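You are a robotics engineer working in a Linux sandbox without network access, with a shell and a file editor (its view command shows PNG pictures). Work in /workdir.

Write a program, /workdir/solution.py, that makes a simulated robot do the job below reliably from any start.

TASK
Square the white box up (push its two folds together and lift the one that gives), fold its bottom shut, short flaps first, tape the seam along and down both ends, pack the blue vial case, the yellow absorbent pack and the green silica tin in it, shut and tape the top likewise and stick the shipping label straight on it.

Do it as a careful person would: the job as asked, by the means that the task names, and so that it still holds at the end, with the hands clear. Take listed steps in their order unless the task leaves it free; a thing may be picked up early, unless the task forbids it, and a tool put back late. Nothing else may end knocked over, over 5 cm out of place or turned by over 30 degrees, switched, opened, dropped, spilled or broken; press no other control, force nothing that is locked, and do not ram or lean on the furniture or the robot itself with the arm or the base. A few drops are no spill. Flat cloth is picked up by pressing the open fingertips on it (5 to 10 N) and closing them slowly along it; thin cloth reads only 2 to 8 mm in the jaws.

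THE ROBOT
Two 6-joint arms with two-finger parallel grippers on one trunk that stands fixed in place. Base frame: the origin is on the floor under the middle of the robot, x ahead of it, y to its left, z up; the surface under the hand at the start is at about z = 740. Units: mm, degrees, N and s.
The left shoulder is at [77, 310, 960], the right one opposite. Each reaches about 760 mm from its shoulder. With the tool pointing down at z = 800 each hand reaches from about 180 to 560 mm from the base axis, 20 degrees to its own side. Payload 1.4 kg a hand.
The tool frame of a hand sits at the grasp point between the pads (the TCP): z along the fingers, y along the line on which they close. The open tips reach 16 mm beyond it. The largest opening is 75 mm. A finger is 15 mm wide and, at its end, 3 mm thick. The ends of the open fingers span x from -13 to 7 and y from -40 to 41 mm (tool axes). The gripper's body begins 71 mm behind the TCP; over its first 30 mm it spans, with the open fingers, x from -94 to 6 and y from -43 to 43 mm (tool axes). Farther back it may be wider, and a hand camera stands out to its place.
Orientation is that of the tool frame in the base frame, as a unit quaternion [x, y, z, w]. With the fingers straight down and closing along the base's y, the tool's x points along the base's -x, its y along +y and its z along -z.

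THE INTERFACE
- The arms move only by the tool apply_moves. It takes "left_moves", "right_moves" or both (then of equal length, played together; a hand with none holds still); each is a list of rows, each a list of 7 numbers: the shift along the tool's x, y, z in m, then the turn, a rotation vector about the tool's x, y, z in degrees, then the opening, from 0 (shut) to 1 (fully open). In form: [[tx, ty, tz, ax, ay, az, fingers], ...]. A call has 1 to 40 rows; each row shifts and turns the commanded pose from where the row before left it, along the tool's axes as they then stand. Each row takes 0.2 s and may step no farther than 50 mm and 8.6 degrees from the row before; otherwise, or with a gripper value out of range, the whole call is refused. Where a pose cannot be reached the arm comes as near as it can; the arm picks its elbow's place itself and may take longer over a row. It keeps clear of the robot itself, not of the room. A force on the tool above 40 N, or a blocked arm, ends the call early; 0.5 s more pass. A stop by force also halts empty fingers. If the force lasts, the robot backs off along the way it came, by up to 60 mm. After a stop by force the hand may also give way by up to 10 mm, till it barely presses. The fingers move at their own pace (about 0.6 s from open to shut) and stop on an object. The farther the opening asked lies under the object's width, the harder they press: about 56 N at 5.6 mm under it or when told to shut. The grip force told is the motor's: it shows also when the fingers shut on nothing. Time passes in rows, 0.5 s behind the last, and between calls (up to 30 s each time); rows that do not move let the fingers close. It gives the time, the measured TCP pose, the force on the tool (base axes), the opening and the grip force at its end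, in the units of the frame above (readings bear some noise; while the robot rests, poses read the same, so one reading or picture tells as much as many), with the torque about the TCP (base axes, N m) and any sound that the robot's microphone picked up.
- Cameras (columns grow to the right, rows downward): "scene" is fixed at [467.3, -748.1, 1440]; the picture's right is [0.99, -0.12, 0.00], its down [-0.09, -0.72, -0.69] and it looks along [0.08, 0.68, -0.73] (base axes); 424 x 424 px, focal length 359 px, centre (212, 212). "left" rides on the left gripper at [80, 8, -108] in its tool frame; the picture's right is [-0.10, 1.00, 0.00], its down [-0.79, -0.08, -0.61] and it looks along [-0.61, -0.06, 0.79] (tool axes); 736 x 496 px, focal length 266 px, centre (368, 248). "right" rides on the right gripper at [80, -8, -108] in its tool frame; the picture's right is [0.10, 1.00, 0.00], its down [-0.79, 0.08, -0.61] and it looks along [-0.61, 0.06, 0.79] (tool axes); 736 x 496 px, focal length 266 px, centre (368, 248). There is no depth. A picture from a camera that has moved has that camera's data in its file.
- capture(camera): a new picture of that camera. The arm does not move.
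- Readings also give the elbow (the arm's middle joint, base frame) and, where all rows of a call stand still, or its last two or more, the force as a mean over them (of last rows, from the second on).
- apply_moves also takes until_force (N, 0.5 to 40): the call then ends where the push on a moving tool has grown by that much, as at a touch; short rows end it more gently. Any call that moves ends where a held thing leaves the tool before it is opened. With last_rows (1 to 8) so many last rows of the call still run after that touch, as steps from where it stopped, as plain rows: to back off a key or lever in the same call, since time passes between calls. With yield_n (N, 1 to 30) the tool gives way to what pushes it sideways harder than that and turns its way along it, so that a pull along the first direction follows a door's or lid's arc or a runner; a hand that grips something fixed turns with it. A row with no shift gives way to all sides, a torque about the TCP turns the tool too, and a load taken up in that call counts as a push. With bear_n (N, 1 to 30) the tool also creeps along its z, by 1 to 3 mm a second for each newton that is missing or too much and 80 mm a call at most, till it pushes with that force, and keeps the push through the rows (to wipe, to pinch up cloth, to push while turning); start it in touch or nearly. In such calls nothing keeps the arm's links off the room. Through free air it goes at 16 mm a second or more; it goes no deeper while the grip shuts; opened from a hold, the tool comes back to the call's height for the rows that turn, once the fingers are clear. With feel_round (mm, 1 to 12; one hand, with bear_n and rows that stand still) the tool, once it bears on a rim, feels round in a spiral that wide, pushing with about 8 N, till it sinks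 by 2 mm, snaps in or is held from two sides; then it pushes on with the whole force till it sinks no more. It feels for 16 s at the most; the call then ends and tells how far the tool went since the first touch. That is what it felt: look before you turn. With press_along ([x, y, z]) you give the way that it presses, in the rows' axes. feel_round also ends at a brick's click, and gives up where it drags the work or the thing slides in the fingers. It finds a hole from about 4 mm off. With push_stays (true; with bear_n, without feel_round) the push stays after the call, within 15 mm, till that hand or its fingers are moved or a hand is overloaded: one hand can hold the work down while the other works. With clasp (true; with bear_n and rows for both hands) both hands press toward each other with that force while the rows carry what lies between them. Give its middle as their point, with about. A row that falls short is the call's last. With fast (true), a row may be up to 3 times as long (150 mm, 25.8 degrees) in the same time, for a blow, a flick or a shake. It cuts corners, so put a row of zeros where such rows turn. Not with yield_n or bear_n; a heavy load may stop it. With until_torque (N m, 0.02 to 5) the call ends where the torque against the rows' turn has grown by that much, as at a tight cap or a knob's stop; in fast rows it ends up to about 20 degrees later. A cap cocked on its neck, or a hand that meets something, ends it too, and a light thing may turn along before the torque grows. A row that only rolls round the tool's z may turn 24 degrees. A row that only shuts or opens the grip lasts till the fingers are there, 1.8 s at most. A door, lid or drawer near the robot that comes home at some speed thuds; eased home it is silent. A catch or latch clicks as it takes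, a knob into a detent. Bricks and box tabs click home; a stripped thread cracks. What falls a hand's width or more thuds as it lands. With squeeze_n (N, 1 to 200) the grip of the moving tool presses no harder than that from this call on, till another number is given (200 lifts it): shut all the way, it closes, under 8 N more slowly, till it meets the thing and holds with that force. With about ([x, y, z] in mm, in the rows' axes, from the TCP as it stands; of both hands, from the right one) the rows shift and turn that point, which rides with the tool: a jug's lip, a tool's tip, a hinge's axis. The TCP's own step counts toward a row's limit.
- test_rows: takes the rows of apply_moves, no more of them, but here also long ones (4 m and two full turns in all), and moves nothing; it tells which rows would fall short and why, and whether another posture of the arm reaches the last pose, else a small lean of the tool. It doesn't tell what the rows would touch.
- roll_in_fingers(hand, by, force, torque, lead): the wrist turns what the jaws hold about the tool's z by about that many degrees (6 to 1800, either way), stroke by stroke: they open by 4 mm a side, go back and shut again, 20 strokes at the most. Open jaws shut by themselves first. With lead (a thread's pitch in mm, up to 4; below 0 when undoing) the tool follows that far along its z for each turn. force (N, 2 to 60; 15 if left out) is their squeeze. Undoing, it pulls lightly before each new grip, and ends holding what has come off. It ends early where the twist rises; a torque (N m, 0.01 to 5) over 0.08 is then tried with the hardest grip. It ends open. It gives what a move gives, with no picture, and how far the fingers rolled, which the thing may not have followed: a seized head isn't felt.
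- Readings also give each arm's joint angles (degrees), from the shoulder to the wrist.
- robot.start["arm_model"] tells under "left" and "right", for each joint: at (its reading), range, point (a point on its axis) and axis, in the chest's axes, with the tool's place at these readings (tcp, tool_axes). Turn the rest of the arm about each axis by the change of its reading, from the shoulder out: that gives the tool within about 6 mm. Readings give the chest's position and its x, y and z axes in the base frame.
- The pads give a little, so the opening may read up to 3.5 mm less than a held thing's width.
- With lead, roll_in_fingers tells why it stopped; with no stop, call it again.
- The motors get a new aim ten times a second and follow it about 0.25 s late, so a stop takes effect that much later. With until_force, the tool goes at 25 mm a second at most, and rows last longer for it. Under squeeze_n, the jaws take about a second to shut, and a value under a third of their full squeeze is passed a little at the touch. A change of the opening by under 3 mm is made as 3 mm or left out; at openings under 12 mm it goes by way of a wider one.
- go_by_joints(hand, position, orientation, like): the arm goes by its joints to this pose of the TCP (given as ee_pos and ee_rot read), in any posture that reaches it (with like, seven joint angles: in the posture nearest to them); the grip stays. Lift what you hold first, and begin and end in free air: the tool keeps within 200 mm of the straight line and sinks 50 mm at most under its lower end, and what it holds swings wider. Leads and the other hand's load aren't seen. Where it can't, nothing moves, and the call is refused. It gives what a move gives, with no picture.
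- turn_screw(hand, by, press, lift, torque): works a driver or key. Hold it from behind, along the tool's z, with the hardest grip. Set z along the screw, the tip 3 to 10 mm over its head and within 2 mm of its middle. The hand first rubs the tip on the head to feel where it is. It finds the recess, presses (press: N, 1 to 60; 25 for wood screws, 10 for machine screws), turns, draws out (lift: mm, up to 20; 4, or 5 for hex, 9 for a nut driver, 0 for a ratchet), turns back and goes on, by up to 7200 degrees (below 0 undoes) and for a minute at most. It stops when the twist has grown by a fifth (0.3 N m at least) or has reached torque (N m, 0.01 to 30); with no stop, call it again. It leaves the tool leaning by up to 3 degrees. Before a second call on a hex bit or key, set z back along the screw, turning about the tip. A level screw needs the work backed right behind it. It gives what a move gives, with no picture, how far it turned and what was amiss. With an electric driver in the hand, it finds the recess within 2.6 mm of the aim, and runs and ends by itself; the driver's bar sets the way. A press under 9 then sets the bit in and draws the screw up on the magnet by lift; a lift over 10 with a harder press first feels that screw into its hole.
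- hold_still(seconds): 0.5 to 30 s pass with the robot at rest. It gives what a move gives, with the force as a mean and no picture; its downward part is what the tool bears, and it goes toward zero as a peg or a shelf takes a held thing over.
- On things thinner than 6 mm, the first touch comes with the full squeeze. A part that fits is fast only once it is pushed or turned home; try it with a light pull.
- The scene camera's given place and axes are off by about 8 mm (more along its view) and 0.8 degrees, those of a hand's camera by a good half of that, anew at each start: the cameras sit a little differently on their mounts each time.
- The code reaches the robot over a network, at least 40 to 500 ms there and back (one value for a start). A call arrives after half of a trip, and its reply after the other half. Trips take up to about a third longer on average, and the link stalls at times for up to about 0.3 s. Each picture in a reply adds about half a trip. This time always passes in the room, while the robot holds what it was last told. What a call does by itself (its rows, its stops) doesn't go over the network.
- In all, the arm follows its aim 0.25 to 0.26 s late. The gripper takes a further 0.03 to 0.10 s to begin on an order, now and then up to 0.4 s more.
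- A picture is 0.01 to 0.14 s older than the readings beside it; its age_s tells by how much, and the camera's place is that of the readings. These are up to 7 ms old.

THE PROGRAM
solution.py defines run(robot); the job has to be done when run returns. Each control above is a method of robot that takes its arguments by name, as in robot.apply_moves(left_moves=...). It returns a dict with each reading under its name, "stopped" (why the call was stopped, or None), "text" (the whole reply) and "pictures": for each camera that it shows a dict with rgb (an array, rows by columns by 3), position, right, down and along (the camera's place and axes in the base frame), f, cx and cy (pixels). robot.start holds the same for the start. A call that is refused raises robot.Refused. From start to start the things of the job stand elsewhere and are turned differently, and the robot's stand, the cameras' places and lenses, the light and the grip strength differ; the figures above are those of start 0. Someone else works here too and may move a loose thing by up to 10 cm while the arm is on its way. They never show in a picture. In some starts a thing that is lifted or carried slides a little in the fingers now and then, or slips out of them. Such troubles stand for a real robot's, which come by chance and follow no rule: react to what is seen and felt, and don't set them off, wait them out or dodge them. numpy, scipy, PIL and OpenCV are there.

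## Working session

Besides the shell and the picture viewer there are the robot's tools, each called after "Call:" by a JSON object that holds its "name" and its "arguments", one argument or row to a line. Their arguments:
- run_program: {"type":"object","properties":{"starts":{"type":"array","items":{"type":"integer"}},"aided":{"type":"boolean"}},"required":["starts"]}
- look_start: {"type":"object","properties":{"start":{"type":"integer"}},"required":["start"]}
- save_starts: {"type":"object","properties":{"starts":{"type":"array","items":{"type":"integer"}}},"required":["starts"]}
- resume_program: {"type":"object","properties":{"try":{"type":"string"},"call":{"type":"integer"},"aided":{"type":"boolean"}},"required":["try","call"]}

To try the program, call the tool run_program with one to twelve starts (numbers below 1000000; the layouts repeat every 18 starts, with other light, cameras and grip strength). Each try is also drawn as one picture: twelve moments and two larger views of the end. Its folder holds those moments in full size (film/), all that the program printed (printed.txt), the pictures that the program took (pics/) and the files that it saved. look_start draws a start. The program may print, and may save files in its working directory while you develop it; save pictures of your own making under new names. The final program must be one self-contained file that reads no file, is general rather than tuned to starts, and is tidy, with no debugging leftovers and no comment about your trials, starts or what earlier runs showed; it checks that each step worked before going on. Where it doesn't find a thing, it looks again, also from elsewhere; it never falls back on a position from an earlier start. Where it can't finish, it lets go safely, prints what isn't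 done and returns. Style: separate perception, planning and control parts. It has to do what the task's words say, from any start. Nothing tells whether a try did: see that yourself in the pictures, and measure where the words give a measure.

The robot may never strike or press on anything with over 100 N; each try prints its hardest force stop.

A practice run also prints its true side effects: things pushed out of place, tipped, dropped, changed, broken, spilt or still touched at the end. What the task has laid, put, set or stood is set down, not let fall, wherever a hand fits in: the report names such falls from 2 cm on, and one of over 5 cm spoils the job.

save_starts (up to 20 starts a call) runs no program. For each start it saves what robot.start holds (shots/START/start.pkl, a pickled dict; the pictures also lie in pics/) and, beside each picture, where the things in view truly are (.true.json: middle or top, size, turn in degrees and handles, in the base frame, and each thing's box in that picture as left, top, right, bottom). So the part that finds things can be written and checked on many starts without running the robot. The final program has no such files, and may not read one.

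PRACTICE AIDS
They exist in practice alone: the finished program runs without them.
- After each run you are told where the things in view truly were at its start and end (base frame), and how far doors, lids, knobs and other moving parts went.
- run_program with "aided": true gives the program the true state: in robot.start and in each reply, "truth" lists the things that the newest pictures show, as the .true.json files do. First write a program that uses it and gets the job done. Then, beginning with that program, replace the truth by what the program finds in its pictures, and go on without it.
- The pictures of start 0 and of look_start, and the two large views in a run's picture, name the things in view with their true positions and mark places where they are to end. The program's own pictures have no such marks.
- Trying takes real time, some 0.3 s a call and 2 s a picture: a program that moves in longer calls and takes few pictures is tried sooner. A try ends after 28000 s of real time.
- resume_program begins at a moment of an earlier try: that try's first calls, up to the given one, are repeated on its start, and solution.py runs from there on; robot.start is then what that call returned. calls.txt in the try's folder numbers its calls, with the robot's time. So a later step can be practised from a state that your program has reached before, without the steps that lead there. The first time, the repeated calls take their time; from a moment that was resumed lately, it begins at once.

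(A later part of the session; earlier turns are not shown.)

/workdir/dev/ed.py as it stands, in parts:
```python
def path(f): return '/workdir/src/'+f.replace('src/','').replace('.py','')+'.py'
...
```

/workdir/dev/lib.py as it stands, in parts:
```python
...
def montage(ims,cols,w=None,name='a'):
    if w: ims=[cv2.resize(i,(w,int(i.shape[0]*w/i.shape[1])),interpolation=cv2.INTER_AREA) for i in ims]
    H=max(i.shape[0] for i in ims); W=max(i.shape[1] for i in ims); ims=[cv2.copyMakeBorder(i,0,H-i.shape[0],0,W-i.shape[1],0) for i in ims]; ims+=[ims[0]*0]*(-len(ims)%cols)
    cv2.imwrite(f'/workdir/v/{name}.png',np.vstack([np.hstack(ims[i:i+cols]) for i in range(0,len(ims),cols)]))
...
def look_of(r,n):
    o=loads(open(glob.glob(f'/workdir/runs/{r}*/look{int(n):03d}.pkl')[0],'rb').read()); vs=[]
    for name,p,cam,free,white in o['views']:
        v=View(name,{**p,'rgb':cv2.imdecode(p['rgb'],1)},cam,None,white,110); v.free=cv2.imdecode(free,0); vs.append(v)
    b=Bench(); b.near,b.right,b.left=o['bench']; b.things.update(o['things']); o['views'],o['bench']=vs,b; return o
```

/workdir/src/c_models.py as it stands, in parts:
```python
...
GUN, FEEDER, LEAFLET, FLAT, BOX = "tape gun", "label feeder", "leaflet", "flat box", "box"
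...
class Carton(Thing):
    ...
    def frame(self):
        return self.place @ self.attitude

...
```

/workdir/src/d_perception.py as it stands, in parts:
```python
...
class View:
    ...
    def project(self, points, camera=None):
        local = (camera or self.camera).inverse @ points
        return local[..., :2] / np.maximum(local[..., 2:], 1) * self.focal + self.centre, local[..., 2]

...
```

```bash
cd /workdir && head -5 runs/104_start37/moves.txt | cut -c1-260; echo; for r in 104_start37 104_start26 104_start30 104_start38; do echo == $r; a=$(grep -n "== 3 call" runs/$r/log.txt | sed 's/.*call \([0-9]*\).*/\1/'); awk -v a=$a '{n=$1; gsub(/[^0-9]/,"",n); if (n+0>a-20 && n+0<=a) print}' runs/$r/moves.txt | cut -c1-230; done; ls runs/104_start26/film
```

```text
3 survey 13r | l at [249 71 1025] off [-0.3 1.8 -2.2] 1d ask [0 0 0] push [2 -4 -2] F [0 0 2] w 75.0 | r at [249 -71 1025] off [-0.1 -1.4 -0.7] 0d ask [0 0 0] push [2 6 -3] F [1 1 2] w 75.0
6 survey 27r | l at [303 233 1000] off [-0.1 -1.7 -0.4] 1d ask [0 0 0] push [2 1 -1] F [2 -1 1] w 75.0 | r at [303 -233 1000] off [-0.8 1.5 -0.3] 1d ask [0 0 0] push [9 -2 -4] F [1 -1 -2] w 75.0
10 survey 15r | l at [405 119 934] off [-0.1 0.2 -0.2] 1d ask [0 0 0] push [-1 0 0] F [-4 2 -1] w 75.0 | r at [405 -119 934] off [0. 0. 1.6] 1d ask [0 0 0] push [0 1 -2] F [-4 -2 -1] w 75.0
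13 survey 7r | l at [400 385 958] off [2. 1. -1.4] 0d ask [0 0 0] push [-1 0 3] F [0 0 -1] w 75.0 | r at [400 -385 958] off [1.2 -0.7 -2.4] 0d ask [0 0 0] push [-1 0 5] F [3 -1 1] w 75.0
16 survey 24r | l at [519 284 1024] off [-1.8 0.4 -2.1] 1d ask [0 0 0] push [0 -1 0] F [2 1 1] w 75.0 | r at [519 -284 1024] off [-1. -0.6 -0.7] 1d ask [0 0 0] push [1 1 0] F [1 0 0] w 75.0

== 104_start37
80 prepare 1r | l at [392 83 843] off [0. -1.7 -0.1] 0d ask [0 0 0] push [0 0 0] F [0 1 1] w 45.6 | r at [390 -141 843] off [-0.5 1. -1.8] 0d ask [0 0 0] push [-2 0 1] F [0 1 2] w 45.4
81 stand_up 10r | l at [460 82 828] off [1.1 -0.8 1.1] 1d ask [0 0 0] push [-3 0 1] F [-2 1 2] w 45.6 | r at [458 -142 828] off [-0.9 0.5 1.2] 1d ask [0 0 0] push [8 0 -4] F [-2 -1 2] w 45.4
82 stand_up 2r | l at [460 82 828] off [0.9 -1. -0.9] 0d ask [0 0 0] push [-6 0 3] F [-1 0 1] w 2.9 | r at [458 -142 828] off [-0.8 0.9 -1. ] 0d ask [0 0 0] push [2 0 -1] F [-1 0 0] w 2.9
83 stand_up 37r | l at [341 113 990] off [0.8 0.3 -0.2] 1d ask [0 0 0] push [0 -1 1] F [-1 0 -2] w 2.9 | r at [341 -111 990] off [-0.8 -2.9 -1.1] 1d ask [0 0 0] push [-1 0 2] F [-2 -2 -2] w 2.9
84 stand_up 2r | l at [341 113 984] off [1. 0.9 -0.4] 1d ask [0 0 0] push [0 -1 1] F [2 -1 0] w 2.9 | r at [341 -111 984] off [-0.9 -2.2 -1.7] 0d ask [0 0 0] push [-1 0 3] F [2 1 0] w 2.9
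85 stand_up 2r | l at [341 113 980] off [0.2 0.7 -0.3] 1d ask [0 0 0] push [0 -1 1] F [0 -1 0] w 2.9 | r at [341 -111 980] off [-1.3 -1.8 -1.2] 0d ask [0 0 0] push [0 0 2] F [2 0 1] w 2.9
86 stand_up 1r | l at [341 113 979] off [0.3 0.6 0.4] 1d ask [0 0 0] push [0 -1 -1] F [1 0 1] w 2.9 | r at [341 -111 979] off [-1.2 -1.7 -0.6] 0d ask [0 0 0] push [0 0 1] F [-1 -1 0] w 2.9
87 stand_up 1r | l at [341 113 977] off [0.5 0.5 -0.3] 1d ask [0 0 0] push [0 -1 0] F [2 -1 0] w 2.9 | r at [341 -111 977] off [-1.8 -1.4 -1.3] 0d ask [0 0 0] push [0 0 3] F [2 1 1] w 2.9
88 stand_up 1r | l at [341 113 976] off [0. 0.5 -0.5] 1d ask [0 0 0] push [0 -1 1] F [1 -2 0] w 2.9 | r at [341 -111 976] off [-1.5 -1.6 -1.2] 1d ask [0 0 0] push [0 0 2] F [2 1 0] w 2.9
89 stand_up 1r | l at [341 113 974] off [0.1 0.4 -0.3] 1d ask [0 0 0] push [0 -1 1] F [2 -1 0] w 2.9 | r at [341 -111 974] off [-1.3 -1.8 -1. ] 0d ask [0 0 0] push [0 0 2] F [0 0 0] w 2.9
90 stand_up 1r | l at [341 113 973] off [0.2 0.4 -0.2] 1d ask [0 0 0] push [0 -1 0] F [1 -2 1] w 2.9 | r at [341 -111 973] off [-1.1 -1.3 0. ] 1d ask [0 0 0] push [0 1 0] F [0 0 0] w 2.9
91 stand_up 1r | l at [341 113 971] off [0.2 0.3 0. ] 1d ask [0 0 0] push [0 -1 0] F [2 -2 0] w 2.9 | r at [341 -111 971] off [-1.3 -1.5 -0.6] 1d ask [0 0 0] push [0 0 1] F [2 1 2] w 2.9
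92 stand_up 1r | l at [341 113 970] off [-0.1 0.5 0.9] 1d ask [0 0 0] push [0 -1 -2] F [2 -2 7] w 2.9 | r at [341 -111 970] off [-0.9 -1.2 -0.5] 1d ask [0 0 0] push [0 0 1] F [0 0 1] w 2.9
93 stand_up 2r | l at [341 113 970] off [-0.4 0.8 0.7] 1d ask [0 0 0] push [0 -1 -1] F [2 -1 5] w 3.4 | r at [341 -111 970] off [0.3 -2.2 -0.6] 1d ask [0 0 0] push [0 0 1] F [-3 -1 -2] w 3.4
94 stand_up 40r | l at [455 113 950] off [-3.4 1.3 4.8] 0d ask [0 0 0] push [1 -1 -7] F [-6 3 4] w 3.4 | r at [455 -111 950] off [-2.5 -3.5 2.7] 0d ask [0 0 0] push [0 1 -4] F [-5 -3 6] w 3.4
95 stand_up 2r | l at [455 113 950] off [-4.4 0.9 5.3] 0d ask [0 0 0] push [1 -1 -8] F [1 0 2] w 37.4 | r at [455 -111 950] off [-1.4 -2.2 -1.2] 0d ask [0 0 0] push [0 0 2] F [0 0 1] w 37.4
96 stand_up 8r | l at [459 113 1024] off [0.1 -0.5 -1.2] 1d ask [0 0 0] push [0 0 2] F [4 -2 2] w 37.4 | r at [459 -111 1024] off [0.1 -1.1 -2.5] 1d ask [0 0 0] push [-1 -1 3] F [-1 -1 -2] w 37.4
== 104_start26
71 prepare 22r | l at [396 80 843] off [-3.5 0.4 -0.9] 1d ask [0 0 0] push [15 -1 -7] F [-1 1 1] w 44.5 | r at [398 -144 843] off [-0. -0.2 0.3] 1d ask [0 0 0] push [1 0 2] F [-1 0 2] w 45.2
75 prepare 1r | l at [396 79 843] off [-2.8 -0.7 0.2] 0d ask [0 0 0] push [14 -1 -6] F [-1 1 1] w 44.5 | r at [397 -145 843] off [0.5 0.7 -0.1] 0d ask [0 0 0] push [-3 0 3] F [0 0 3] w 45.2
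76 stand_up 10r | l at [464 80 828] off [-1.6 0.4 2.5] 1d ask [0 0 0] push [12 -1 -6] F [-2 -1 2] w 44.5 | r at [465 -144 828] off [0.6 0.1 3.1] 1d ask [0 0 0] push [5 1 -3] F [-2 -1 2] w 45.2
77 stand_up 2r | l at [464 80 828] off [-2.8 0.2 0.3] 0d ask [0 0 0] push [13 -1 -7] F [-1 0 1] w 3.0 | r at [465 -144 828] off [0.6 1.2 2.4] 1d ask [0 0 0] push [3 0 -1] F [1 0 -1] w 3.0
78 stand_up 39r | l at [308 103 991] off [-2.6 2.1 -0.4] 1d ask [0 0 0] push [0 0 1] F [-4 2 -2] w 3.0 | r at [303 -121 991] off [1.6 -1.3 -0.2] 1d ask [0 0 0] push [0 1 0] F [-3 -2 -3] w 3.0
79 stand_up 2r | l at [308 103 985] off [-4.9 1.9 1. ] 1d ask [0 0 0] push [0 0 -1] F [2 -1 3] w 3.0 | r at [303 -121 985] off [-0.6 -1. 0.7] 1d ask [0 0 0] push [0 1 -2] F [2 1 2] w 3.0
80 stand_up 2r | l at [308 103 981] off [-6.4 1.7 2.5] 1d ask [0 0 0] push [1 0 -5] F [1 -2 7] w 3.0 | r at [303 -121 981] off [-2.7 -2. 0.5] 1d ask [0 0 0] push [1 1 -1] F [1 0 2] w 3.0
81 stand_up 1r | l at [308 103 979] off [-7.4 1.7 2.8] 1d ask [0 0 0] push [1 0 -5] F [0 -1 6] w 3.0 | r at [303 -121 979] off [-3.6 -2.2 0.8] 1d ask [0 0 0] push [1 1 -2] F [3 2 2] w 3.0
82 stand_up 1r | l at [308 103 978] off [-8.5 1.7 3.1] 1d ask [0 0 0] push [1 0 -6] F [1 -2 9] w 3.0 | r at [303 -121 978] off [-4.1 -2.8 0.6] 2d ask [0 0 0] push [1 1 -1] F [2 0 1] w 3.0
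83 stand_up 1r | l at [308 103 976] off [-8.6 1.3 4.4] 1d ask [0 0 0] push [1 0 -9] F [2 -1 12] w 3.0 | r at [303 -121 976] off [-4.2 -2.7 0.8] 2d ask [0 0 0] push [1 1 -2] F [1 0 4] w 3.0
84 stand_up 2r | l at [308 103 976] off [-8.6 0.6 4.4] 1d ask [0 0 0] push [1 0 -8] F [0 0 8] w 3.4 | r at [303 -121 976] off [-4.2 -2.7 0.8] 2d ask [0 0 0] push [1 1 -2] F [2 0 3] w 3.0
85 stand_up 36r | l at [408 101 956] off [-4.7 0.3 3.8] 0d ask [0 0 0] push [0 0 -5] F [3 -1 9] w 3.4 | r at [404 -123 956] off [-5.1 -4.3 3. ] 1d ask [0 0 0] push [1 1 -5] F [-4 -1 4] w 3.0
86 stand_up 2r | l at [408 101 956] off [-4.4 0.1 2. ] 0d ask [0 0 0] push [0 0 -3] F [0 0 1] w 37.2 | r at [404 -123 956] off [-6.4 -4.5 2.8] 1d ask [0 0 0] push [1 1 -5] F [1 1 0] w 38.0
87 stand_up 7r | l at [412 101 1024] off [-4.4 0.7 -2.5] 1d ask [0 0 0] push [0 1 2] F [-1 1 -1] w 37.2 | r at [407 -123 1024] off [0.2 -0.9 -2. ] 1d ask [0 0 0] push [0 0 3] F [0 -1 -1] w 38.0
== 104_start30
67 prepare 22r | l at [392 101 843] off [-1.6 -0.7 -0.5] 0d ask [0 0 0] push [7 0 -3] F [1 -1 -1] w 44.5 | r at [391 -123 843] off [-2.4 1.2 -2.7] 1d ask [0 0 0] push [7 0 -4] F [0 -2 1] w 44.9
71 prepare 1r | l at [395 99 843] off [-2. 0.1 0. ] 0d ask [0 0 0] push [11 -1 -6] F [-1 0 2] w 44.5 | r at [390 -125 843] off [-1.7 1.4 -1.6] 0d ask [0 0 0] push [6 0 -3] F [0 0 -2] w 44.9
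72 stand_up 10r | l at [463 98 828] off [-0.5 -0.8 2.2] 1d ask [0 0 0] push [7 0 -4] F [-2 2 0] w 44.5 | r at [458 -126 828] off [-1.9 1.5 1.7] 1d ask [0 0 0] push [14 0 -7] F [-2 -1 2] w 44.9
73 stand_up 2r | l at [463 98 828] off [-1.2 -0. -0.5] 0d ask [0 0 0] push [5 0 -2] F [1 -1 0] w 2.9 | r at [458 -126 828] off [-1.7 2.3 0.2] 1d ask [0 0 0] push [9 0 -5] F [0 0 0] w 2.9
74 stand_up 39r | l at [308 98 991] off [-0.6 0.1 -0.3] 0d ask [0 0 0] push [0 0 1] F [-4 2 -2] w 2.9 | r at [322 -125 991] off [0.1 1.6 -0.6] 1d ask [0 0 0] push [-1 -1 2] F [-2 -1 -3] w 2.9
75 stand_up 2r | l at [308 98 985] off [-1.6 -0. -0.4] 0d ask [0 0 0] push [0 0 1] F [0 -1 1] w 2.9 | r at [322 -125 985] off [-0.2 1.5 -0.8] 1d ask [0 0 0] push [0 0 2] F [1 2 1] w 2.9
76 stand_up 2r | l at [308 98 981] off [-3.6 -0.1 0.8] 1d ask [0 0 0] push [1 0 -1] F [1 -3 5] w 2.9 | r at [322 -125 981] off [-2.1 1. -0.6] 1d ask [0 0 0] push [0 0 2] F [0 1 1] w 2.9
77 stand_up 1r | l at [308 98 979] off [-4.6 -0.2 0.5] 1d ask [0 0 0] push [1 0 -1] F [-2 2 2] w 2.9 | r at [322 -125 979] off [-3.5 0.8 -0.8] 1d ask [0 0 0] push [1 0 2] F [1 0 2] w 2.9
78 stand_up 1r | l at [308 98 978] off [-4.6 -1.1 2. ] 1d ask [0 0 0] push [1 0 -4] F [-1 0 5] w 2.9 | r at [322 -125 978] off [-3.8 -0.2 -1. ] 1d ask [0 0 0] push [1 0 3] F [2 2 1] w 2.9
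79 stand_up 1r | l at [308 98 976] off [-5.2 -0.7 2.7] 1d ask [0 0 0] push [1 0 -5] F [1 -1 9] w 2.9 | r at [322 -125 976] off [-4.6 0.3 -0.4] 1d ask [0 0 0] push [1 0 1] F [0 0 1] w 2.9
80 stand_up 2r | l at [308 98 976] off [-5.4 -0.2 1.6] 1d ask [0 0 0] push [1 0 -3] F [0 -2 8] w 3.4 | r at [322 -125 976] off [-4.8 0.6 -0.8] 1d ask [0 0 0] push [1 0 2] F [-3 -1 -1] w 3.4
81 stand_up 36r | l at [409 105 956] off [-0.8 -0.9 2.3] 1d ask [0 0 0] push [0 0 -3] F [-4 1 1] w 3.4 | r at [424 -119 956] off [-2. -0.2 0.9] 0d ask [0 0 0] push [0 0 -1] F [-5 -3 2] w 3.4
82 stand_up 2r | l at [409 105 956] off [-0.7 -0.2 1. ] 0d ask [0 0 0] push [0 0 -1] F [-2 1 -1] w 37.2 | r at [424 -119 956] off [-2.1 0.1 -1.6] 0d ask [0 0 0] push [-1 0 3] F [2 0 1] w 37.4
83 stand_up 7r | l at [413 105 1024] off [-1.4 0.5 -1.6] 1d ask [0 0 0] push [0 0 2] F [-2 1 -2] w 37.2 | r at [427 -119 1024] off [-2.1 0.8 -4. ] 1d ask [0 0 0] push [-1 -1 5] F [0 0 -2] w 37.4
== 104_start38
90 prepare 25r | l at [365 -55 841] off [-3. -2.7 0.1] 1d ask [0 0 0] push [6 0 -3] F [0 3 1] w 45.2 | r at [420 -272 841] off [-1.4 1.3 3.6] 1d ask [0 0 0] push [20 4 -10] F [0 0 2] w 45.2
94 prepare 1r | l at [361 -55 842] off [-3.6 -2.3 -1.2] 1d ask [0 0 0] push [5 0 -2] F [0 4 0] w 45.2 | r at [415 -272 842] off [-0.7 0.8 3.1] 1d ask [0 0 0] push [15 3 -7] F [1 0 -2] w 45.2
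95 stand_up 10r | l at [427 -38 827] off [-4.4 -1.4 0.2] 0d ask [0 0 0] push [8 0 -4] F [-1 2 1] w 45.2 | r at [481 -255 827] off [1.4 2.2 4.5] 1d ask [0 0 0] push [5 1 -2] F [-2 0 2] w 45.2
96 stand_up 2r | l at [427 -38 827] off [-3.9 -1.4 -0.7] 0d ask [0 0 0] push [6 0 -3] F [0 0 0] w 3.0 | r at [481 -255 827] off [1.4 2.7 3.5] 0d ask [0 0 0] push [0 0 1] F [0 0 -1] w 3.0
98 stand_up 42r | l at [320 116 984] off [-3. -0.7 0.6] 1d ask [0 0 0] push [0 0 0] F [-3 1 -2] w 3.0 | r at [312 -107 984] off [0. 0.3 5.1] 0d ask [0 0 0] push [0 1 -11] F [-2 -3 -2] w 3.0
99 stand_up 2r | l at [320 116 978] off [-4.9 -0.3 1.5] 1d ask [0 0 0] push [1 0 -2] F [0 0 0] w 3.0 | r at [312 -107 978] off [-2. -0.6 6.4] 1d ask [0 0 0] push [1 1 -14] F [2 1 5] w 3.0
100 stand_up 2r | l at [320 116 974] off [-7.6 0.7 1. ] 1d ask [0 0 0] push [1 0 -1] F [-2 2 1] w 3.0 | r at [312 -107 974] off [-4.6 -0.2 6.9] 1d ask [0 0 0] push [1 1 -15] F [-2 -2 8] w 3.0
101 stand_up 1r | l at [320 116 972] off [-7.4 0.3 2.6] 1d ask [0 0 0] push [1 0 -4] F [2 -1 8] w 3.0 | r at [312 -107 972] off [-4.6 -0.8 8.2] 1d ask [0 0 0] push [1 1 -18] F [0 1 11] w 3.0
102 stand_up 2r | l at [320 116 972] off [-7.8 0.5 2.2] 1d ask [0 0 0] push [1 0 -4] F [1 -2 7] w 3.3 | r at [312 -107 972] off [-4.9 -0.3 7.7] 1d ask [0 0 0] push [1 1 -17] F [-1 0 7] w 3.3
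103 stand_up 38r | l at [431 112 952] off [-4.7 -1. 4.9] 1d ask [0 0 0] push [0 -1 -7] F [-2 1 8] w 3.3 | r at [423 -111 952] off [-1.2 -2.5 9.5] 1d ask [0 0 0] push [1 2 -15] F [-5 -2 4] w 3.3
104 stand_up 2r | l at [431 112 952] off [-2.5 -2.1 0.8] 1d ask [0 0 0] push [0 0 -1] F [-1 0 1] w 37.3 | r at [423 -111 952] off [-1.1 -2.8 10.8] 1d ask [0 0 0] push [1 2 -17] F [0 0 0] w 37.3
105 stand_up 7r | l at [434 112 1017] off [-3.7 -4.1 -0.7] 1d ask [0 0 0] push [1 0 0] F [3 -2 2] w 37.3 | r at [426 -112 1017] off [-0.6 -1.3 4. ] 1d ask [0 0 0] push [3 0 -6] F [4 2 2] w 37.3
00_0s.png
01_115s.png
02_320s.png
03_457s.png
04_649s.png
05_787s.png
06_878s.png
07_928s.png
08_1064s.png
09_1094s.png
10_1204s.png
11_1206s.png
```

```bash
cd /workdir && show(){ echo == $1; awk -v a=$2 -v b=$3 '{if ($1+0>=a && $1+0<=b) print}' runs/$1/moves.txt | sed 's/ w [0-9.]* |/ |/' | cut -c1-200; }; show 104_start26 256 270; show 104_start37 203 220;  show 104_start37 291 303; grep -n "fit_across" runs/104_start30/log.txt
```

```text
== 104_start26
256 tape 2r | l at [415 -117 1014] off [-2. 0.4 0.3] 0d ask [0 0 0] push [0 0 -1] F [4 -5 3] | r at [601 -295 894] off [0.7 -1.5 -0.8] 0d ask [0 0 0] push [2 1 4] F [6 -2 -2] w 21.7
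257 tape 31r | l at [430 -131 919] off [-6.6 1.8 -7.8] 2d ask [0 0 -26] push [-1 2 -21] F [0 1 23] w 74.5
259 tape 44r | r at [558 -254 941] off [-1.2 0.8 -0.3] 1d ask [0 0 0] push [2 0 4] F [6 -2 -2] w 21.7
260 tape 26r | r at [499 -198 931] off [12. -7. 3.7] 2d ask [0 0 -6] push [1 1 -3] F [3 -1 5] w 21.7
261 tape 14r | l at [430 -131 954] off [-2. -0.8 3.1] 1d ask [0 0 0] push [1 0 -3] F [-4 4 -2] | r at [499 -198 931] off [11.5 -6.4 3.8] 2d ask [0 0 -6] push [1 1 -3] F [2 -1 4] w 21.7
262 tape 13r | l at [490 -115 960] off [-1.6 -0.9 0.6] 0d ask [0 0 0] push [0 1 0] F [4 -2 0] w 47.9
263 tape 15r | l at [490 -115 919] off [-5.6 1.6 -11. ] 2d ask [0 0 -28] push [0 5 -26] F [1 0 27] | r at [499 -198 931] off [10.5 -5.4 3.9] 2d ask [0 0 -6] push [1 1 -3] F [2 0 3] w 21.7
266 tape 109r | r at [391 -93 871] off [0.1 0.9 2.9] 1d ask [4 -3 0] push [0 -2 5] F [-5 3 -2] w 21.7
267 tape 25r | r at [391 -93 865] off [3.7 5.6 8. ] 2d ask [3 -3 0] push [10 -1 -4] F [-2 5 -7] w 21.7
268 tape 21r | l at [490 -115 954] off [-2.7 -1.2 -0.1] 1d ask [0 0 0] push [0 3 -1] F [-1 0 -2] | r at [376 -79 964] off [2.2 0.5 4.5] 1d ask [0 0 0] push [2 1 2] F [-2 -1 -7] w 21.7
269 put_back 13r | l at [319 222 984] off [-1. -1.2 1.7] 0d ask [0 0 0] push [2 -1 -5] F [1 -1 -1] w 74.9
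== 104_start37
203 tape 2r | l at [434 -100 1014] off [1.5 0. -0.8] 0d ask [0 0 0] push [0 0 1] F [5 -5 2] | r at [612 -286 894] off [-0.7 2.3 -3.8] 1d ask [0 0 0] push [-1 -2 7] F [6 -2 -2] w 21.8
204 tape 31r | l at [447 -115 919] off [-1.9 3.7 -9.3] 2d ask [0 0 -26] push [-2 2 -19] F [0 0 25] w 74.3
206 tape 44r | r at [571 -243 941] off [6.4 0.4 1.9] 1d ask [0 0 0] push [-1 -2 5] F [0 -2 -1] w 21.8
207 tape 26r | r at [514 -184 931] off [58.1 -64.7 -0.3] 15d ask [0 0 -6] push [-8 5 6] F [9 -5 0] w 22.1
208 tape 14r | l at [447 -115 954] off [2.5 0.9 2.7] 1d ask [0 0 0] push [0 0 -2] F [-3 4 -2] | r at [514 -184 931] off [-5.6 -10.9 -13.7] 3d ask [0 0 -6] push [0 0 3] F [0 0 -3] w 21.8
209 tape 15r | l at [493 -85 960] off [2.3 1.2 -2.9] 1d ask [0 0 0] push [0 -1 1] F [8 -2 0] w 44.1
210 tape 15r | l at [493 -84 919] off [-0. 1.2 -8.8] 2d ask [0 0 -28] push [1 2 -26] F [0 -1 26] | r at [514 -184 931] off [-6.3 -10.1 -14.4] 3d ask [0 0 -6] push [0 0 4] F [-1 0 -4] w 21.8
213 tape 108r | r at [410 -76 871] off [17.6 -39.8 55.8] 14d ask [3 -4 0] push [-9 2 -4] F [0 1 7] w 21.8
214 tape 25r | r at [410 -76 865] off [59.9 -38.5 68.2] 16d ask [3 -3 0] push [-11 2 -1] F [1 0 8] w 22.1
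215 tape 21r | l at [493 -84 954] off [1.9 0. -1.3] 0d ask [0 0 0] push [1 0 0] F [4 -1 -1] | r at [396 -61 964] off [1.4 0.9 0.7] 1d ask [0 0 0] push [-2 -1 5] F [0 -2 -6] w 21.8
216 put_back 13r | l at [319 222 984] off [3. -0.9 0. ] 1d ask [0 0 0] push [-3 2 4] F [2 0 1] w 75.0
217 put_back 40r | r at [503 -507 807] off [-1.8 -1.8 -2.6] 1d ask [0 0 0] push [1 2 6] F [4 -2 -6] w 21.8
218 put_down 12r | r at [503 -507 747] off [-1.5 -1.7 0.3] 1d ask [0 0 0] push [2 3 4] F [0 0 -2] w 21.8
219 put_down 2r | r at [503 -507 747] off [1.6 -1. -0.3] 0d ask [0 0 0] push [0 0 0] F [4 -4 4] w 52.7
220 put_down 7r | r at [494 -525 819] off [0.7 1.2 -5.7] 0d ask [0 0 0] push [-2 -3 6] F [-2 3 -1] w 52.7
== 104_start37
291 tape 1r | l at [418 -118 1014] off [-1. -0.7 0.2] 0d ask [0 0 0] push [0 1 0] F [-4 6 -4] | r at [613 -271 894] off [1.4 1. -2.6] 0d ask [0 0 0] push [0 -1 5] F [6 -1 -1] w 21.8
292 tape 31r | l at [434 -131 919] off [-13.4 13.8 -11.1] 5d ask [0 0 -26] push [2 -1 -25] F [-5 5 31] w 75.0
294 tape 44r | r at [566 -234 941] off [-1.5 -0.2 0. ] 0d ask [0 0 0] push [2 0 4] F [4 -2 -2] w 21.8
295 tape 26r | r at [502 -184 931] off [12.4 -6.5 2.8] 3d ask [0 0 -6] push [0 1 -3] F [3 -1 6] w 21.8
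296 tape 14r | l at [434 -131 954] off [-0.2 -0.6 0.8] 1d ask [0 0 0] push [0 1 0] F [-2 3 -2] | r at [502 -184 931] off [12.8 -5.5 2.8] 3d ask [0 0 -6] push [0 0 -2] F [2 0 4] w 21.8
297 tape 14r | l at [486 -101 960] off [-0.3 1.3 -1.9] 1d ask [0 0 0] push [0 -1 0] F [4 -3 1] w 47.0
298 tape 15r | l at [486 -100 919] off [-2.5 2.5 -9.5] 2d ask [0 0 -28] push [0 3 -25] F [-2 1 22] | r at [502 -184 931] off [8.6 -4.8 1.5] 2d ask [0 0 -6] push [1 1 -3] F [2 0 3] w 21.8
301 tape 109r | r at [383 -91 871] off [0.3 -4.6 4.1] 1d ask [4 -3 0] push [2 -2 4] F [-4 2 -2] w 21.8
302 tape 25r | r at [383 -91 865] off [3.8 2.1 5.3] 1d ask [3 -2 0] push [3 -3 4] F [-6 3 -5] w 21.8
303 tape 21r | l at [486 -100 954] off [-1.1 0.8 -2.4] 0d ask [0 0 0] push [0 2 0] F [-4 1 -2] | r at [368 -79 964] off [2.8 -1.2 4. ] 1d ask [0 0 0] push [0 0 4] F [-1 -1 -6] w 21.8
59:  [200] fit_across 1
154:  [475] fit_across 6
```

```bash
cd /workdir && export OMP_NUM_THREADS=1 && cat > dev/t.py <<'E'
import sys; sys.path.insert(0,'dev'); from lib import *
ims=[]
for r,ns in (('104_start26',(255,280,283)),('104_start37',(226,315,368))):
  for n in ns:
    try: o=look_of(r,n)
    except Exception as e: print(r,n,e); continue
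    b=o['things'][BOX]
    for v in o['views']:
        if v.name=='right': continue
        c=v.project(b.frame.p[None])[0][0]; s=3 if v.name=='scene' else 1; h=60 if v.name=='scene' else 180
        im=cv2.resize(v.rgb[:,:,::-1],None,fx=s,fy=s,interpolation=cv2.INTER_CUBIC); im=cv2.getRectSubPix(im,(2*h*s,2*h*s),tuple(c*s)); cv2.putText(im,f'{r[-2:]} {n}',(5,20),0,.7,(0,255,255),2); ims.append(im)
montage(ims,4)
E
python dev/t.py; ls runs/104_start26/look2[5-9]* runs/104_start37/look[23][0-7]*|tr '\n' ' ' | sed 's/runs.104_start//g'
```

```text
26/look253.pkl 26/look254.pkl 26/look255.pkl 26/look277.pkl 26/look280.pkl 26/look283.pkl 26/look293.pkl 26/look297.pkl 37/look200.pkl 37/look201.pkl 37/look202.pkl 37/look223.pkl 37/look226.pkl 37/look229.pkl 37/look239.pkl 37/look243.pkl 37/look250.pkl 37/look254.pkl 37/look258.pkl 37/look263.pkl 37/look275.pkl 37/look279.pkl 37/look312.pkl 37/look315.pkl 37/look318.pkl 37/look328.pkl 37/look332.pkl 37/look336.pkl 37/look341.pkl 37/look342.pkl 37/look343.pkl 37/look365.pkl 37/look368.pkl 37/look371.pkl 
```

View /workdir/v/a.png

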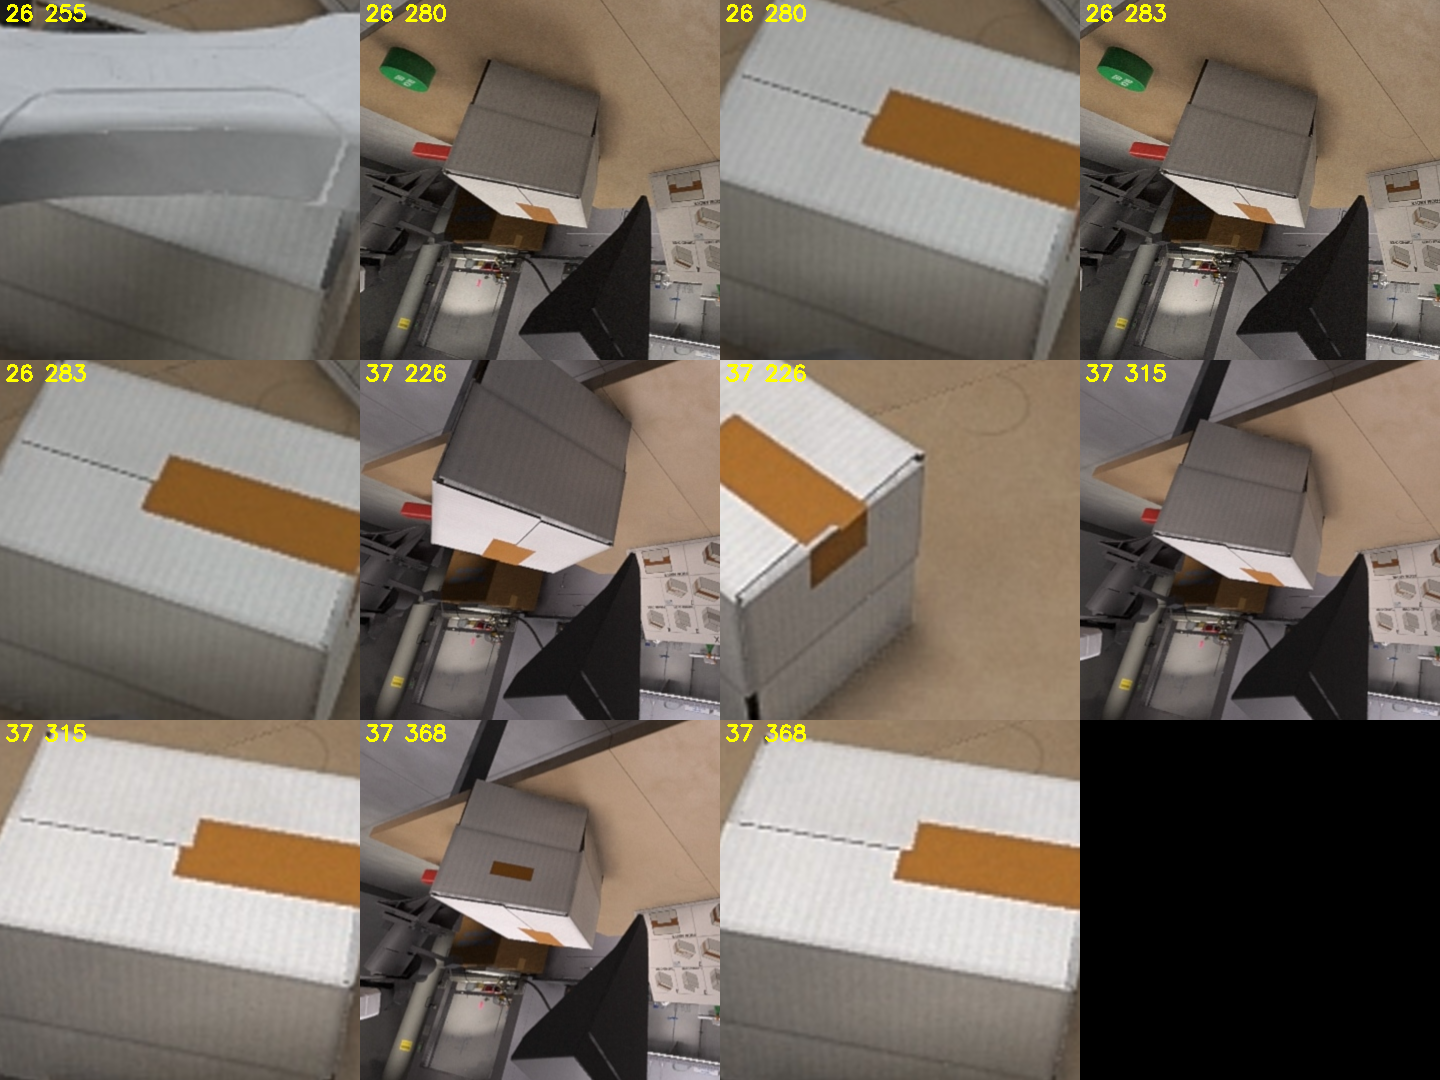

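```bash
cd /workdir && for r in runs/10[014]_start*; do echo -n "$r: "; awk '/== 4 /{f=1} /== 5 /{f=0} f' $r/log.txt | grep "heard\|fit_across\|slide_in" | head -9 | sed 's/.*\] //; s/heard //; s/ stopped None//; s/rip/r/g; s/, //g; s/slide_in_jaws \([0-9]*\).*/sl\1/; s/fit_across /fa/' | tr '\n' ' '; echo; done; python - <<'E'
import cv2
im=cv2.imread('/workdir/runs/104_start26/film/06_878s.png'); print(im.shape)
cv2.imwrite('/workdir/v/a.png',cv2.resize(im[60:330,60:380],None,fx=3.5,fy=3.5,interpolation=cv2.INTER_CUBIC))
E
grep -n "^3[6-7][0-9]" runs/104_start26/calls.txt | head -12 | cut -c1-100
```

```text
runs/100_start0: sl2 fa-5 rrr rrrr rrrr rrr rr snap 
runs/100_start1: sl2 fa-4 rr rrr r rrrr rrr rr snap 
runs/100_start2: sl3 fa0 rr rrr rrrr rrrr rr snap 
runs/100_start3: sl2 fa2 rr rrrrr rrrr rrr rr snap 
runs/100_start4: sl2 fa-7 rr rrrr rrrr rrr rr snap 
runs/100_start6: sl1 fa-4 rr rrrr rrrr rrr rr snap 
runs/101_start25: sl12 sl5 fa-9 rr rrrr rrrrr rrr rr snap 
runs/101_start27: sl1 fa-6 rr rrrr r rrrr rrr rr snap 
runs/101_start28: sl2 fa-4 rr rrr rrrrr rrr rr snap 
runs/101_start29: sl3 fa2 rr rrrr rrrrr rrr rrr snap 
runs/101_start31: sl8 fa-3 rr rr rrrrr rrr rr snap 
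runs/101_start32: sl1 fa-7 rr rrrr r rrrr rrr rr snap 
runs/101_start33: sl1 fa0 rrr rr rrrrr rrr rr snap 
runs/101_start34: sl1 fa-4 rrr rr r rrrr rrr rr snap 
runs/104_start23: 
runs/104_start26: sl3 fa-3 rrr rrr rrr snap sl7 fa-13 rr 
runs/104_start28: sl3 fa-2 r r sl2 fa-5 rr r rrrrr 
runs/104_start30: sl5 fa1 rrr rrr r rrrr rrr rr snap 
runs/104_start35: sl1 fa-7 r rrr rrrrr rrr rr snap 
runs/104_start36: sl1 fa-3 rr rrrrr rrrr rrr rr snap 
runs/104_start37: sl9 fa-6 r r r rr r rr snap 
runs/104_start38: sl3 fa-7 rr rr rrrrr rrr rr snap 
(400, 640, 3)
360:360 833.5 s capture
361:361 835.5 s apply_moves
362:362 842.4 s apply_moves
363:363 851.1 s apply_moves
364:364 852.6 s apply_moves
365:365 858.5 s apply_moves
366:366 862.1 s apply_moves
367:367 865.4 s apply_moves
368:368 869.1 s apply_moves
369:369 877.8 s apply_moves
370:370 886.5 s apply_moves
371:371 892.8 s apply_moves
```

View /workdir/v/a.png

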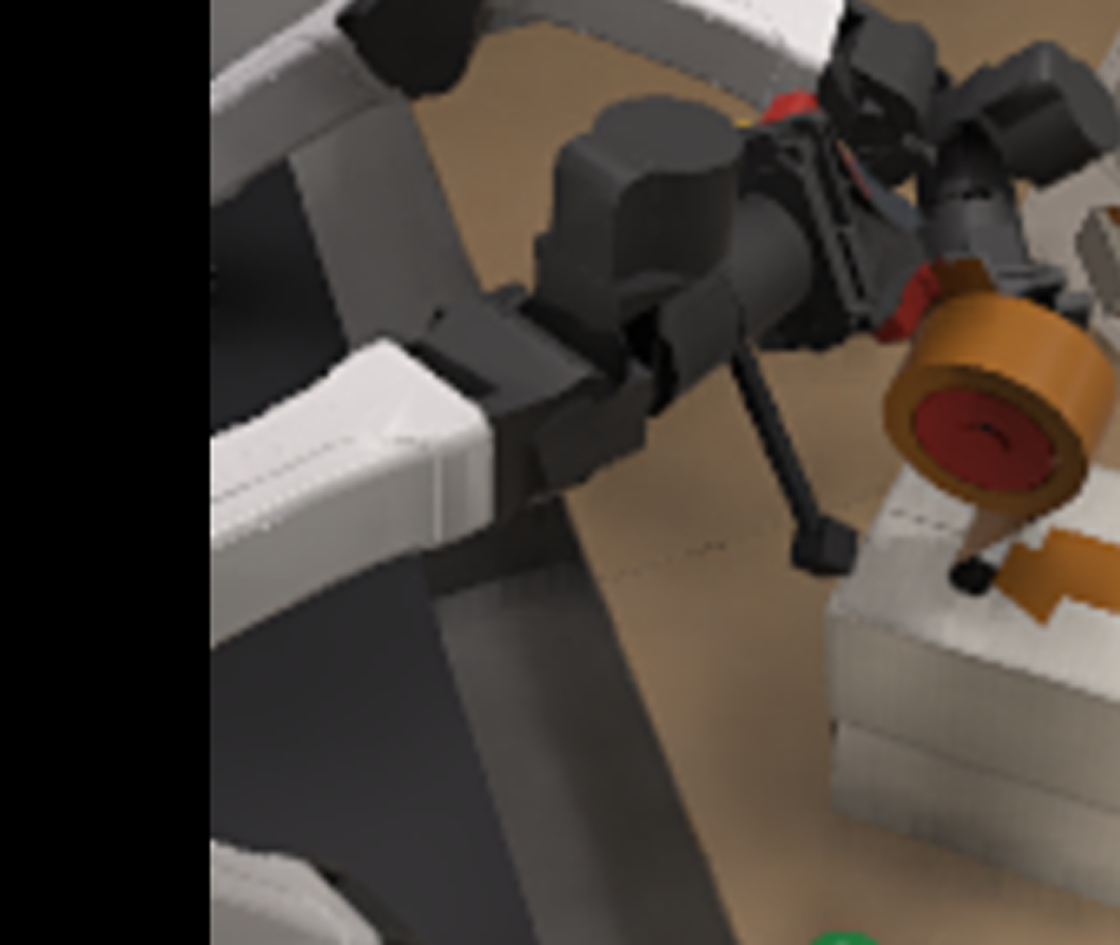

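```bash
cd /workdir && cat dev/harness.py | head -120; cat dev/x1.py | head -30; cat src/e_planning.py | sed -n 1,50p
```

```text
# ---- development harness ----
import pickle,sys,types,time,base64,io,traceback,zlib
np.set_printoptions(precision=1,suppress=True,linewidth=200)
class Proxy:
    def __init__(s,robot,n=0): s.robot=robot; s.n=n; s.start=robot.start; s.Refused=robot.Refused; s.truth={}; s.clock=0
    def __getattr__(s,name):
        f=getattr(s.robot,name)
        def call(**k):
            s.n+=1; o=f(**k); t=o.get('truth') or []; t=t['things'] if isinstance(t,dict) else t
            s.clock=o.get('clock',s.clock)
            if name=='capture':
                for x in t: s.truth[x['name']]=dict(x,n=s.n)
            if o.get('heard') or o.get('stopped'): print(f'  [{s.n}] heard',o.get('heard'),'stopped',o.get('stopped'))
            odd=[l for l in o.get('text','').split('\n') if l and not l.startswith(("stops so far",'left_','right_','clock','chest','truth','heard','left joints','right joints','stopped'))] if name!='capture' else []
            if odd: print(f'  [{s.n}] TEXT',' '.join(odd)[:300])
            return o
        return call
def _new(c): return object.__new__(c)
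class _P(pickle.Pickler):
    def persistent_id(s,o):
        if isinstance(o,Proxy): return 'robot'
        if isinstance(o,(type,types.FunctionType)) and globals().get(o.__name__) is o and o.__module__==__name__: return o.__name__
    def reducer_override(s,o):
        if isinstance(o,Thing): return type(o),tuple(getattr(o,f) for f in o.__dataclass_fields__)
        if isinstance(o,(Load,Aim,Block,Balls)): return type(o),tuple(o)
        if isinstance(o,Frame): return Frame,(o.p,o.R)
        if isinstance(o,(Job,Eyes,Bench)): return _new,(type(o),),o.__dict__
        if isinstance(o,Arms): return _new,(Arms,),{**o.__dict__,'reply':{k:v for k,v in o.reply.items() if k not in('pictures','truth')}}
        return NotImplemented
class _U(pickle.Unpickler):
    robot=None
    def persistent_load(s,i): return s.robot if i=='robot' else thing_at if i=='Thing' else (lambda *a:Load(*a[:2])) if i=='Load' else globals()[i]
def dumps(o): b=io.BytesIO(); _P(b).dump(o); return b.getvalue()
def loads(b,robot=None): u=_U(io.BytesIO(b)); u.robot=robot; return u.load()
def f3(p): return f'({p.p[0]:.0f},{p.p[1]:.0f},{p.yaw:.0f})'
def show(t): return f3(t.place)+' SIDE'*getattr(t,'on_side',0)+(f' tip{t.tip:.0f} lean{t.lean:.0f} {np.round(t.flaps).astype(int).tolist()}'.replace(', ',',') if t.name==BOX else '')
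def true_of(name,T,n):
    T={k:v for k,v in T.items() if v['n']>n-4}; V=np.array
    if name in (BOX,FLAT):
        if 'white box' not in T: return ''
        if name==FLAT: return f3(level(*T['white box']['centre'][:2],T['white box']['yaw']+90)@Frame((0,-75,0)))
        W={k:T['white box %s wall'%k] for k in ('right','back','left') if 'white box %s wall'%k in T}; F=V(T['white box']['centre'],float)
        if not W: return 'no wall'
        z=-unit(next(iter(W.values()))['axis'])
        if 'back' in W: e=unit(V(W['back']['pivot'],float)-W['back']['centre']); c=(F+W['back']['centre'])/2
        elif 'right' in W: e=unit(V(W['right']['pivot'])-F); c=F+W['right']['centre']-W['right']['pivot']
        else: h=V(W['left']['pivot'],float)-W['left']['centre']; c=F+h; e=unit(F+2*h-W['left']['pivot'])
        fl=' '.join(f"{k.split()[2][0]}{k.split()[3][0]}{v.get('now',0):.0f}" for k,v in T.items() if k.endswith('flap') and abs(v.get('now',0))>3)
        return f"({c[0]:.0f},{c[1]:.0f},{bearing(e[1],e[0])%180:.0f}) z{c[2]:.0f} tip{np.degrees(np.arccos(z[2])):.0f} wall{next(iter(W.values())).get('now',0):.0f} {fl}"
    k={GUN:'red tape gun',LEAFLET:'box leaflet'}.get(name,name)
    if k not in T: return ''
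    f=level(*T[k]['centre'][:2],T[k]['yaw']+90*(name==FEEDER))
    return f3(f@Frame((37.5,8.5,0)) if name==GUN else f)+f" z{T[k]['centre'][2]:.0f}"
COL='marg1 tab1 body1 fing1 marg2 tab2 body2 fing2 arms held edge'.split()
def why(pl,script,lim=3):
    own,oth=pl.shortfalls(script); names=[n for n,r in script.items() for _ in r]; o=[]
    for j in range(own.shape[1]):
        i=own[:,j].argmax()
        if own[i,j]>lim: o.append(f'{COL[j]}@{names[i]}{i}={own[i,j]:.0f}')
    for j in range(oth.shape[1]):
        i=oth[:,j].argmax()
        if oth[i,j]>lim and pl.names[j] not in ITEM_SIZE: o.append(f'{pl.names[j][-6:]}/{i%4}@{names[i//4]}{i//4}={oth[i,j]:.0f}')
    return ' '.join(o)
WHY_SHIFT=False; R_=None; LOOKS={}
def instrument():
    find,plan,look=Bench.find,Planner.plan,Eyes.look
    def find2(s,name,views,others=()):
        t=time.process_time(); was=s.things.get(name); ok=find(s,name,views,others)
        if R_.n>45 or not ok: print(f'  [{R_.n}] {name[-6:]}',show(s.things[name]) if ok else 'NOT FOUND, guess '+(show(was) if was else ''),'T',true_of(name,R_.truth,R_.n),f'{time.process_time()-t:.0f}s')
        return ok
    def plan2(s,rec,*mv):
        t=time.process_time(); w=rec.write
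        while hasattr(w,'func'): w=w.func
        try: p=plan(s,rec,*mv)
        except Trouble:
            p=s._tune(rec,rec.station,ITEM_SIZE); print(' FAIL',w.__name__,f3(p.place or s.thing.place),why(s,p.script)); raise
        if p.place and WHY_SHIFT: h=s._tune(rec,None,ITEM_SIZE); print('   here',f3(s.thing.place),why(s,h.script))
        print(f' {w.__name__}','->'+f3(p.place) if p.place else '',f'w{p.worst:.1f} {time.process_time()-t:.0f}s',[k[-4:] for k in p.in_the_way] or '',why(s,p.script)); return p
    def look2(s,*names,**k):
        vs=look(s,*names,**k)
        if s.scene is not None:
            d=dict(n=R_.n,job=JOB,views=[(v.name,{**v.picture,'rgb':cv2.imencode('.jpg',v.rgb,[1,97])[1]},v.camera,cv2.imencode('.png',v.free)[1],v.white) for v in vs],things=dict(JOB.things),truth=dict(R_.truth),tools={h:s.arms.tool(h) for h in HANDS},load=dict(s.arms.load),bench=(JOB.bench.near,JOB.bench.right,JOB.bench.left))
            open(f'look{R_.n:03d}.pkl','wb').write(dumps(d))
        return vs
    play=Arms._play
    def play2(s,tracks,options):
        try: return play(s,tracks,options)
        finally:
            f=sys._getframe(2)
            while f.f_code.co_name in('follow','grip','travel','move'): f=f.f_back
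            o=f'{R_.n} {f.f_code.co_name} {len(next(iter(tracks.values())))}r'
            for h in tracks:
                a=tracks[h][-1]; t=s.tool(h); o+=f" | {h[0]} at {(a.tool@a.at).round().astype(int)} off {t@a.at-a.tool@a.at} {t.apart(a.tool)[1]:.0f}d ask {a.push.round().astype(int)} push {s.pushing(h,a.at).round().astype(int)} F {np.round(s.reply[h+'_force']).astype(int)} w {s.width(h):.1f}"
            open('moves.txt','a').write(' '.join(o.split()).replace('[ ','[')+'\n')
    Arms._play=play2
    rec=Job.recover
    def logged(name):
        f=globals()[name]
        def g(*a): r=f(*a); print(f'  [{R_.n}]',name,r); return r
        globals()[name]=g
    logged('slide_in_jaws'); logged('fit_across')
    def rec2(s): checkpoint(f'r{R_.n}'); return rec(s)
    Job.recover=rec2
    Bench.find,Planner.plan,Eyes.look=find2,plan2,look2
def checkpoint(tag):
    open(f'cp_{tag}.pkl','wb').write(dumps((R_.n,JOB))); print(f'== {tag} call {R_.n} t={R_.clock:.0f}',flush=True)
def snap(tag=''):
    JOB.eyes.look(); print(f'  [{R_.n}] {tag}',true_of(BOX,R_.truth,R_.n))
def run(robot):
    global R_,JOB
    R_=Proxy(robot); instrument()
    import builtins
    def say(*a,**k):
        t=' '.join(map(str,a)); open('log.txt','a').write(t+'\n')
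        if EXTRA or t.startswith(('A try','ERR',' FAIL','Giving','END')): builtins.print((f'[{R_.n}] ' if not EXTRA else '')+t[:230],flush=True)
    globals()['print']=say
    if STATE: R_.n,JOB=loads(zlib.decompress(base64.b64decode(STATE)),R_)
    else: JOB=Job(R_)
J=JOB; A=J.arms
def quick(tag):
    R_.capture(camera='scene'); print(tag,true_of(BOX,R_.truth,R_.n))
for d in [(0,0,0),(0,9,0),(0,-9,0),(0,0,-6),(0,0,6),(0,9,-6),(0,-9,-6)]:
    b=J.see(BOX); b=b.at(b.place@Frame(d))
    s=J.planner(J.box).plan(folding_long.here()); s=folding_long.given(**s.values)(b)
    A.move(**s['ready'][0].aims); print('---',d)
    A.follow(s['fold'],6,4); quick('f')
    A.follow(s['leave'][:2],10,4); quick('l1')
    A.follow(s['leave'][2:3],10,4); quick('l2')
    A.follow(s['leave'][3:],10,4); quick('l3')
    J.bench.put(J.box.expected(46,2,3))


# ======================================================================================
# Planning
# ======================================================================================

FINGERTIP = vec(0, 0, 15)

# Where a tool is to be, how far its fingers are open (None: as they are), and the force with
# which it is to push at a point of its own.
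Aim = namedtuple("Aim", "tool grip push at", defaults=(None, ZERO, FINGERTIP))


def told_joints(hand, aim, offsets, burden=0.0):
    """The joint angles to command so that the tool is at its aim and pushes as it should."""
    q = joints_at(hand, aim.tool)
    torque = burden + (jacobian(hand, q, aim.tool @ aim.at).T @ aim.push if aim.push.any() else 0)
    return q - offsets + np.degrees(torque / JOINT_STIFFNESS)


TRAVEL_GAP = 22.0
JOINT_STEP = 4.0


class Route:
    """Finds a way in joint space for one arm, round blocks and the other arm."""

    def __init__(self, hand, offsets, shape_at, blocks, other_arm, start, goal):
        self.hand, self.offsets, self.shape_at = hand, offsets, shape_at
        self.blocks, self.other_arm = blocks, other_arm
        self.start, self.goal, self.gap = start, goal, TRAVEL_GAP
        self.ends = [(q, self.clearance(q)) for q in (start, goal)]
        self.margin = min(5.0, joint_margin(start - offsets), joint_margin(goal - offsets)) - 0.1

    def clearance(self, q):
        shape = self.shape_at(q)
        return min(gaps(shape, self.blocks).min(), gap_between(guarded(self.hand, q, shape), self.other_arm))

    def is_free(self, q):
        """Near its two ends the way may lie as close to things as the ends themselves do."""
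        needed = min(self.gap, *(gap - 2 + self.gap / 60 * np.abs(q - end).max() for end, gap in self.ends))
        return joint_margin(q - self.offsets) >= self.margin and joint_margin(q) > 0 and self.clearance(q) >= needed

    def is_open(self, a, b):
        return all(self.is_free(q) for q in joint_line(a, b, JOINT_STEP / 2)[::-1])

    def find(self):
        for self.gap, tries in ((TRAVEL_GAP, 300), (TRAVEL_GAP / 2, 1200)):
            way = [self.start, self.goal] if self.is_open(self.start, self.goal) else self._search(tries)
            if way:
```

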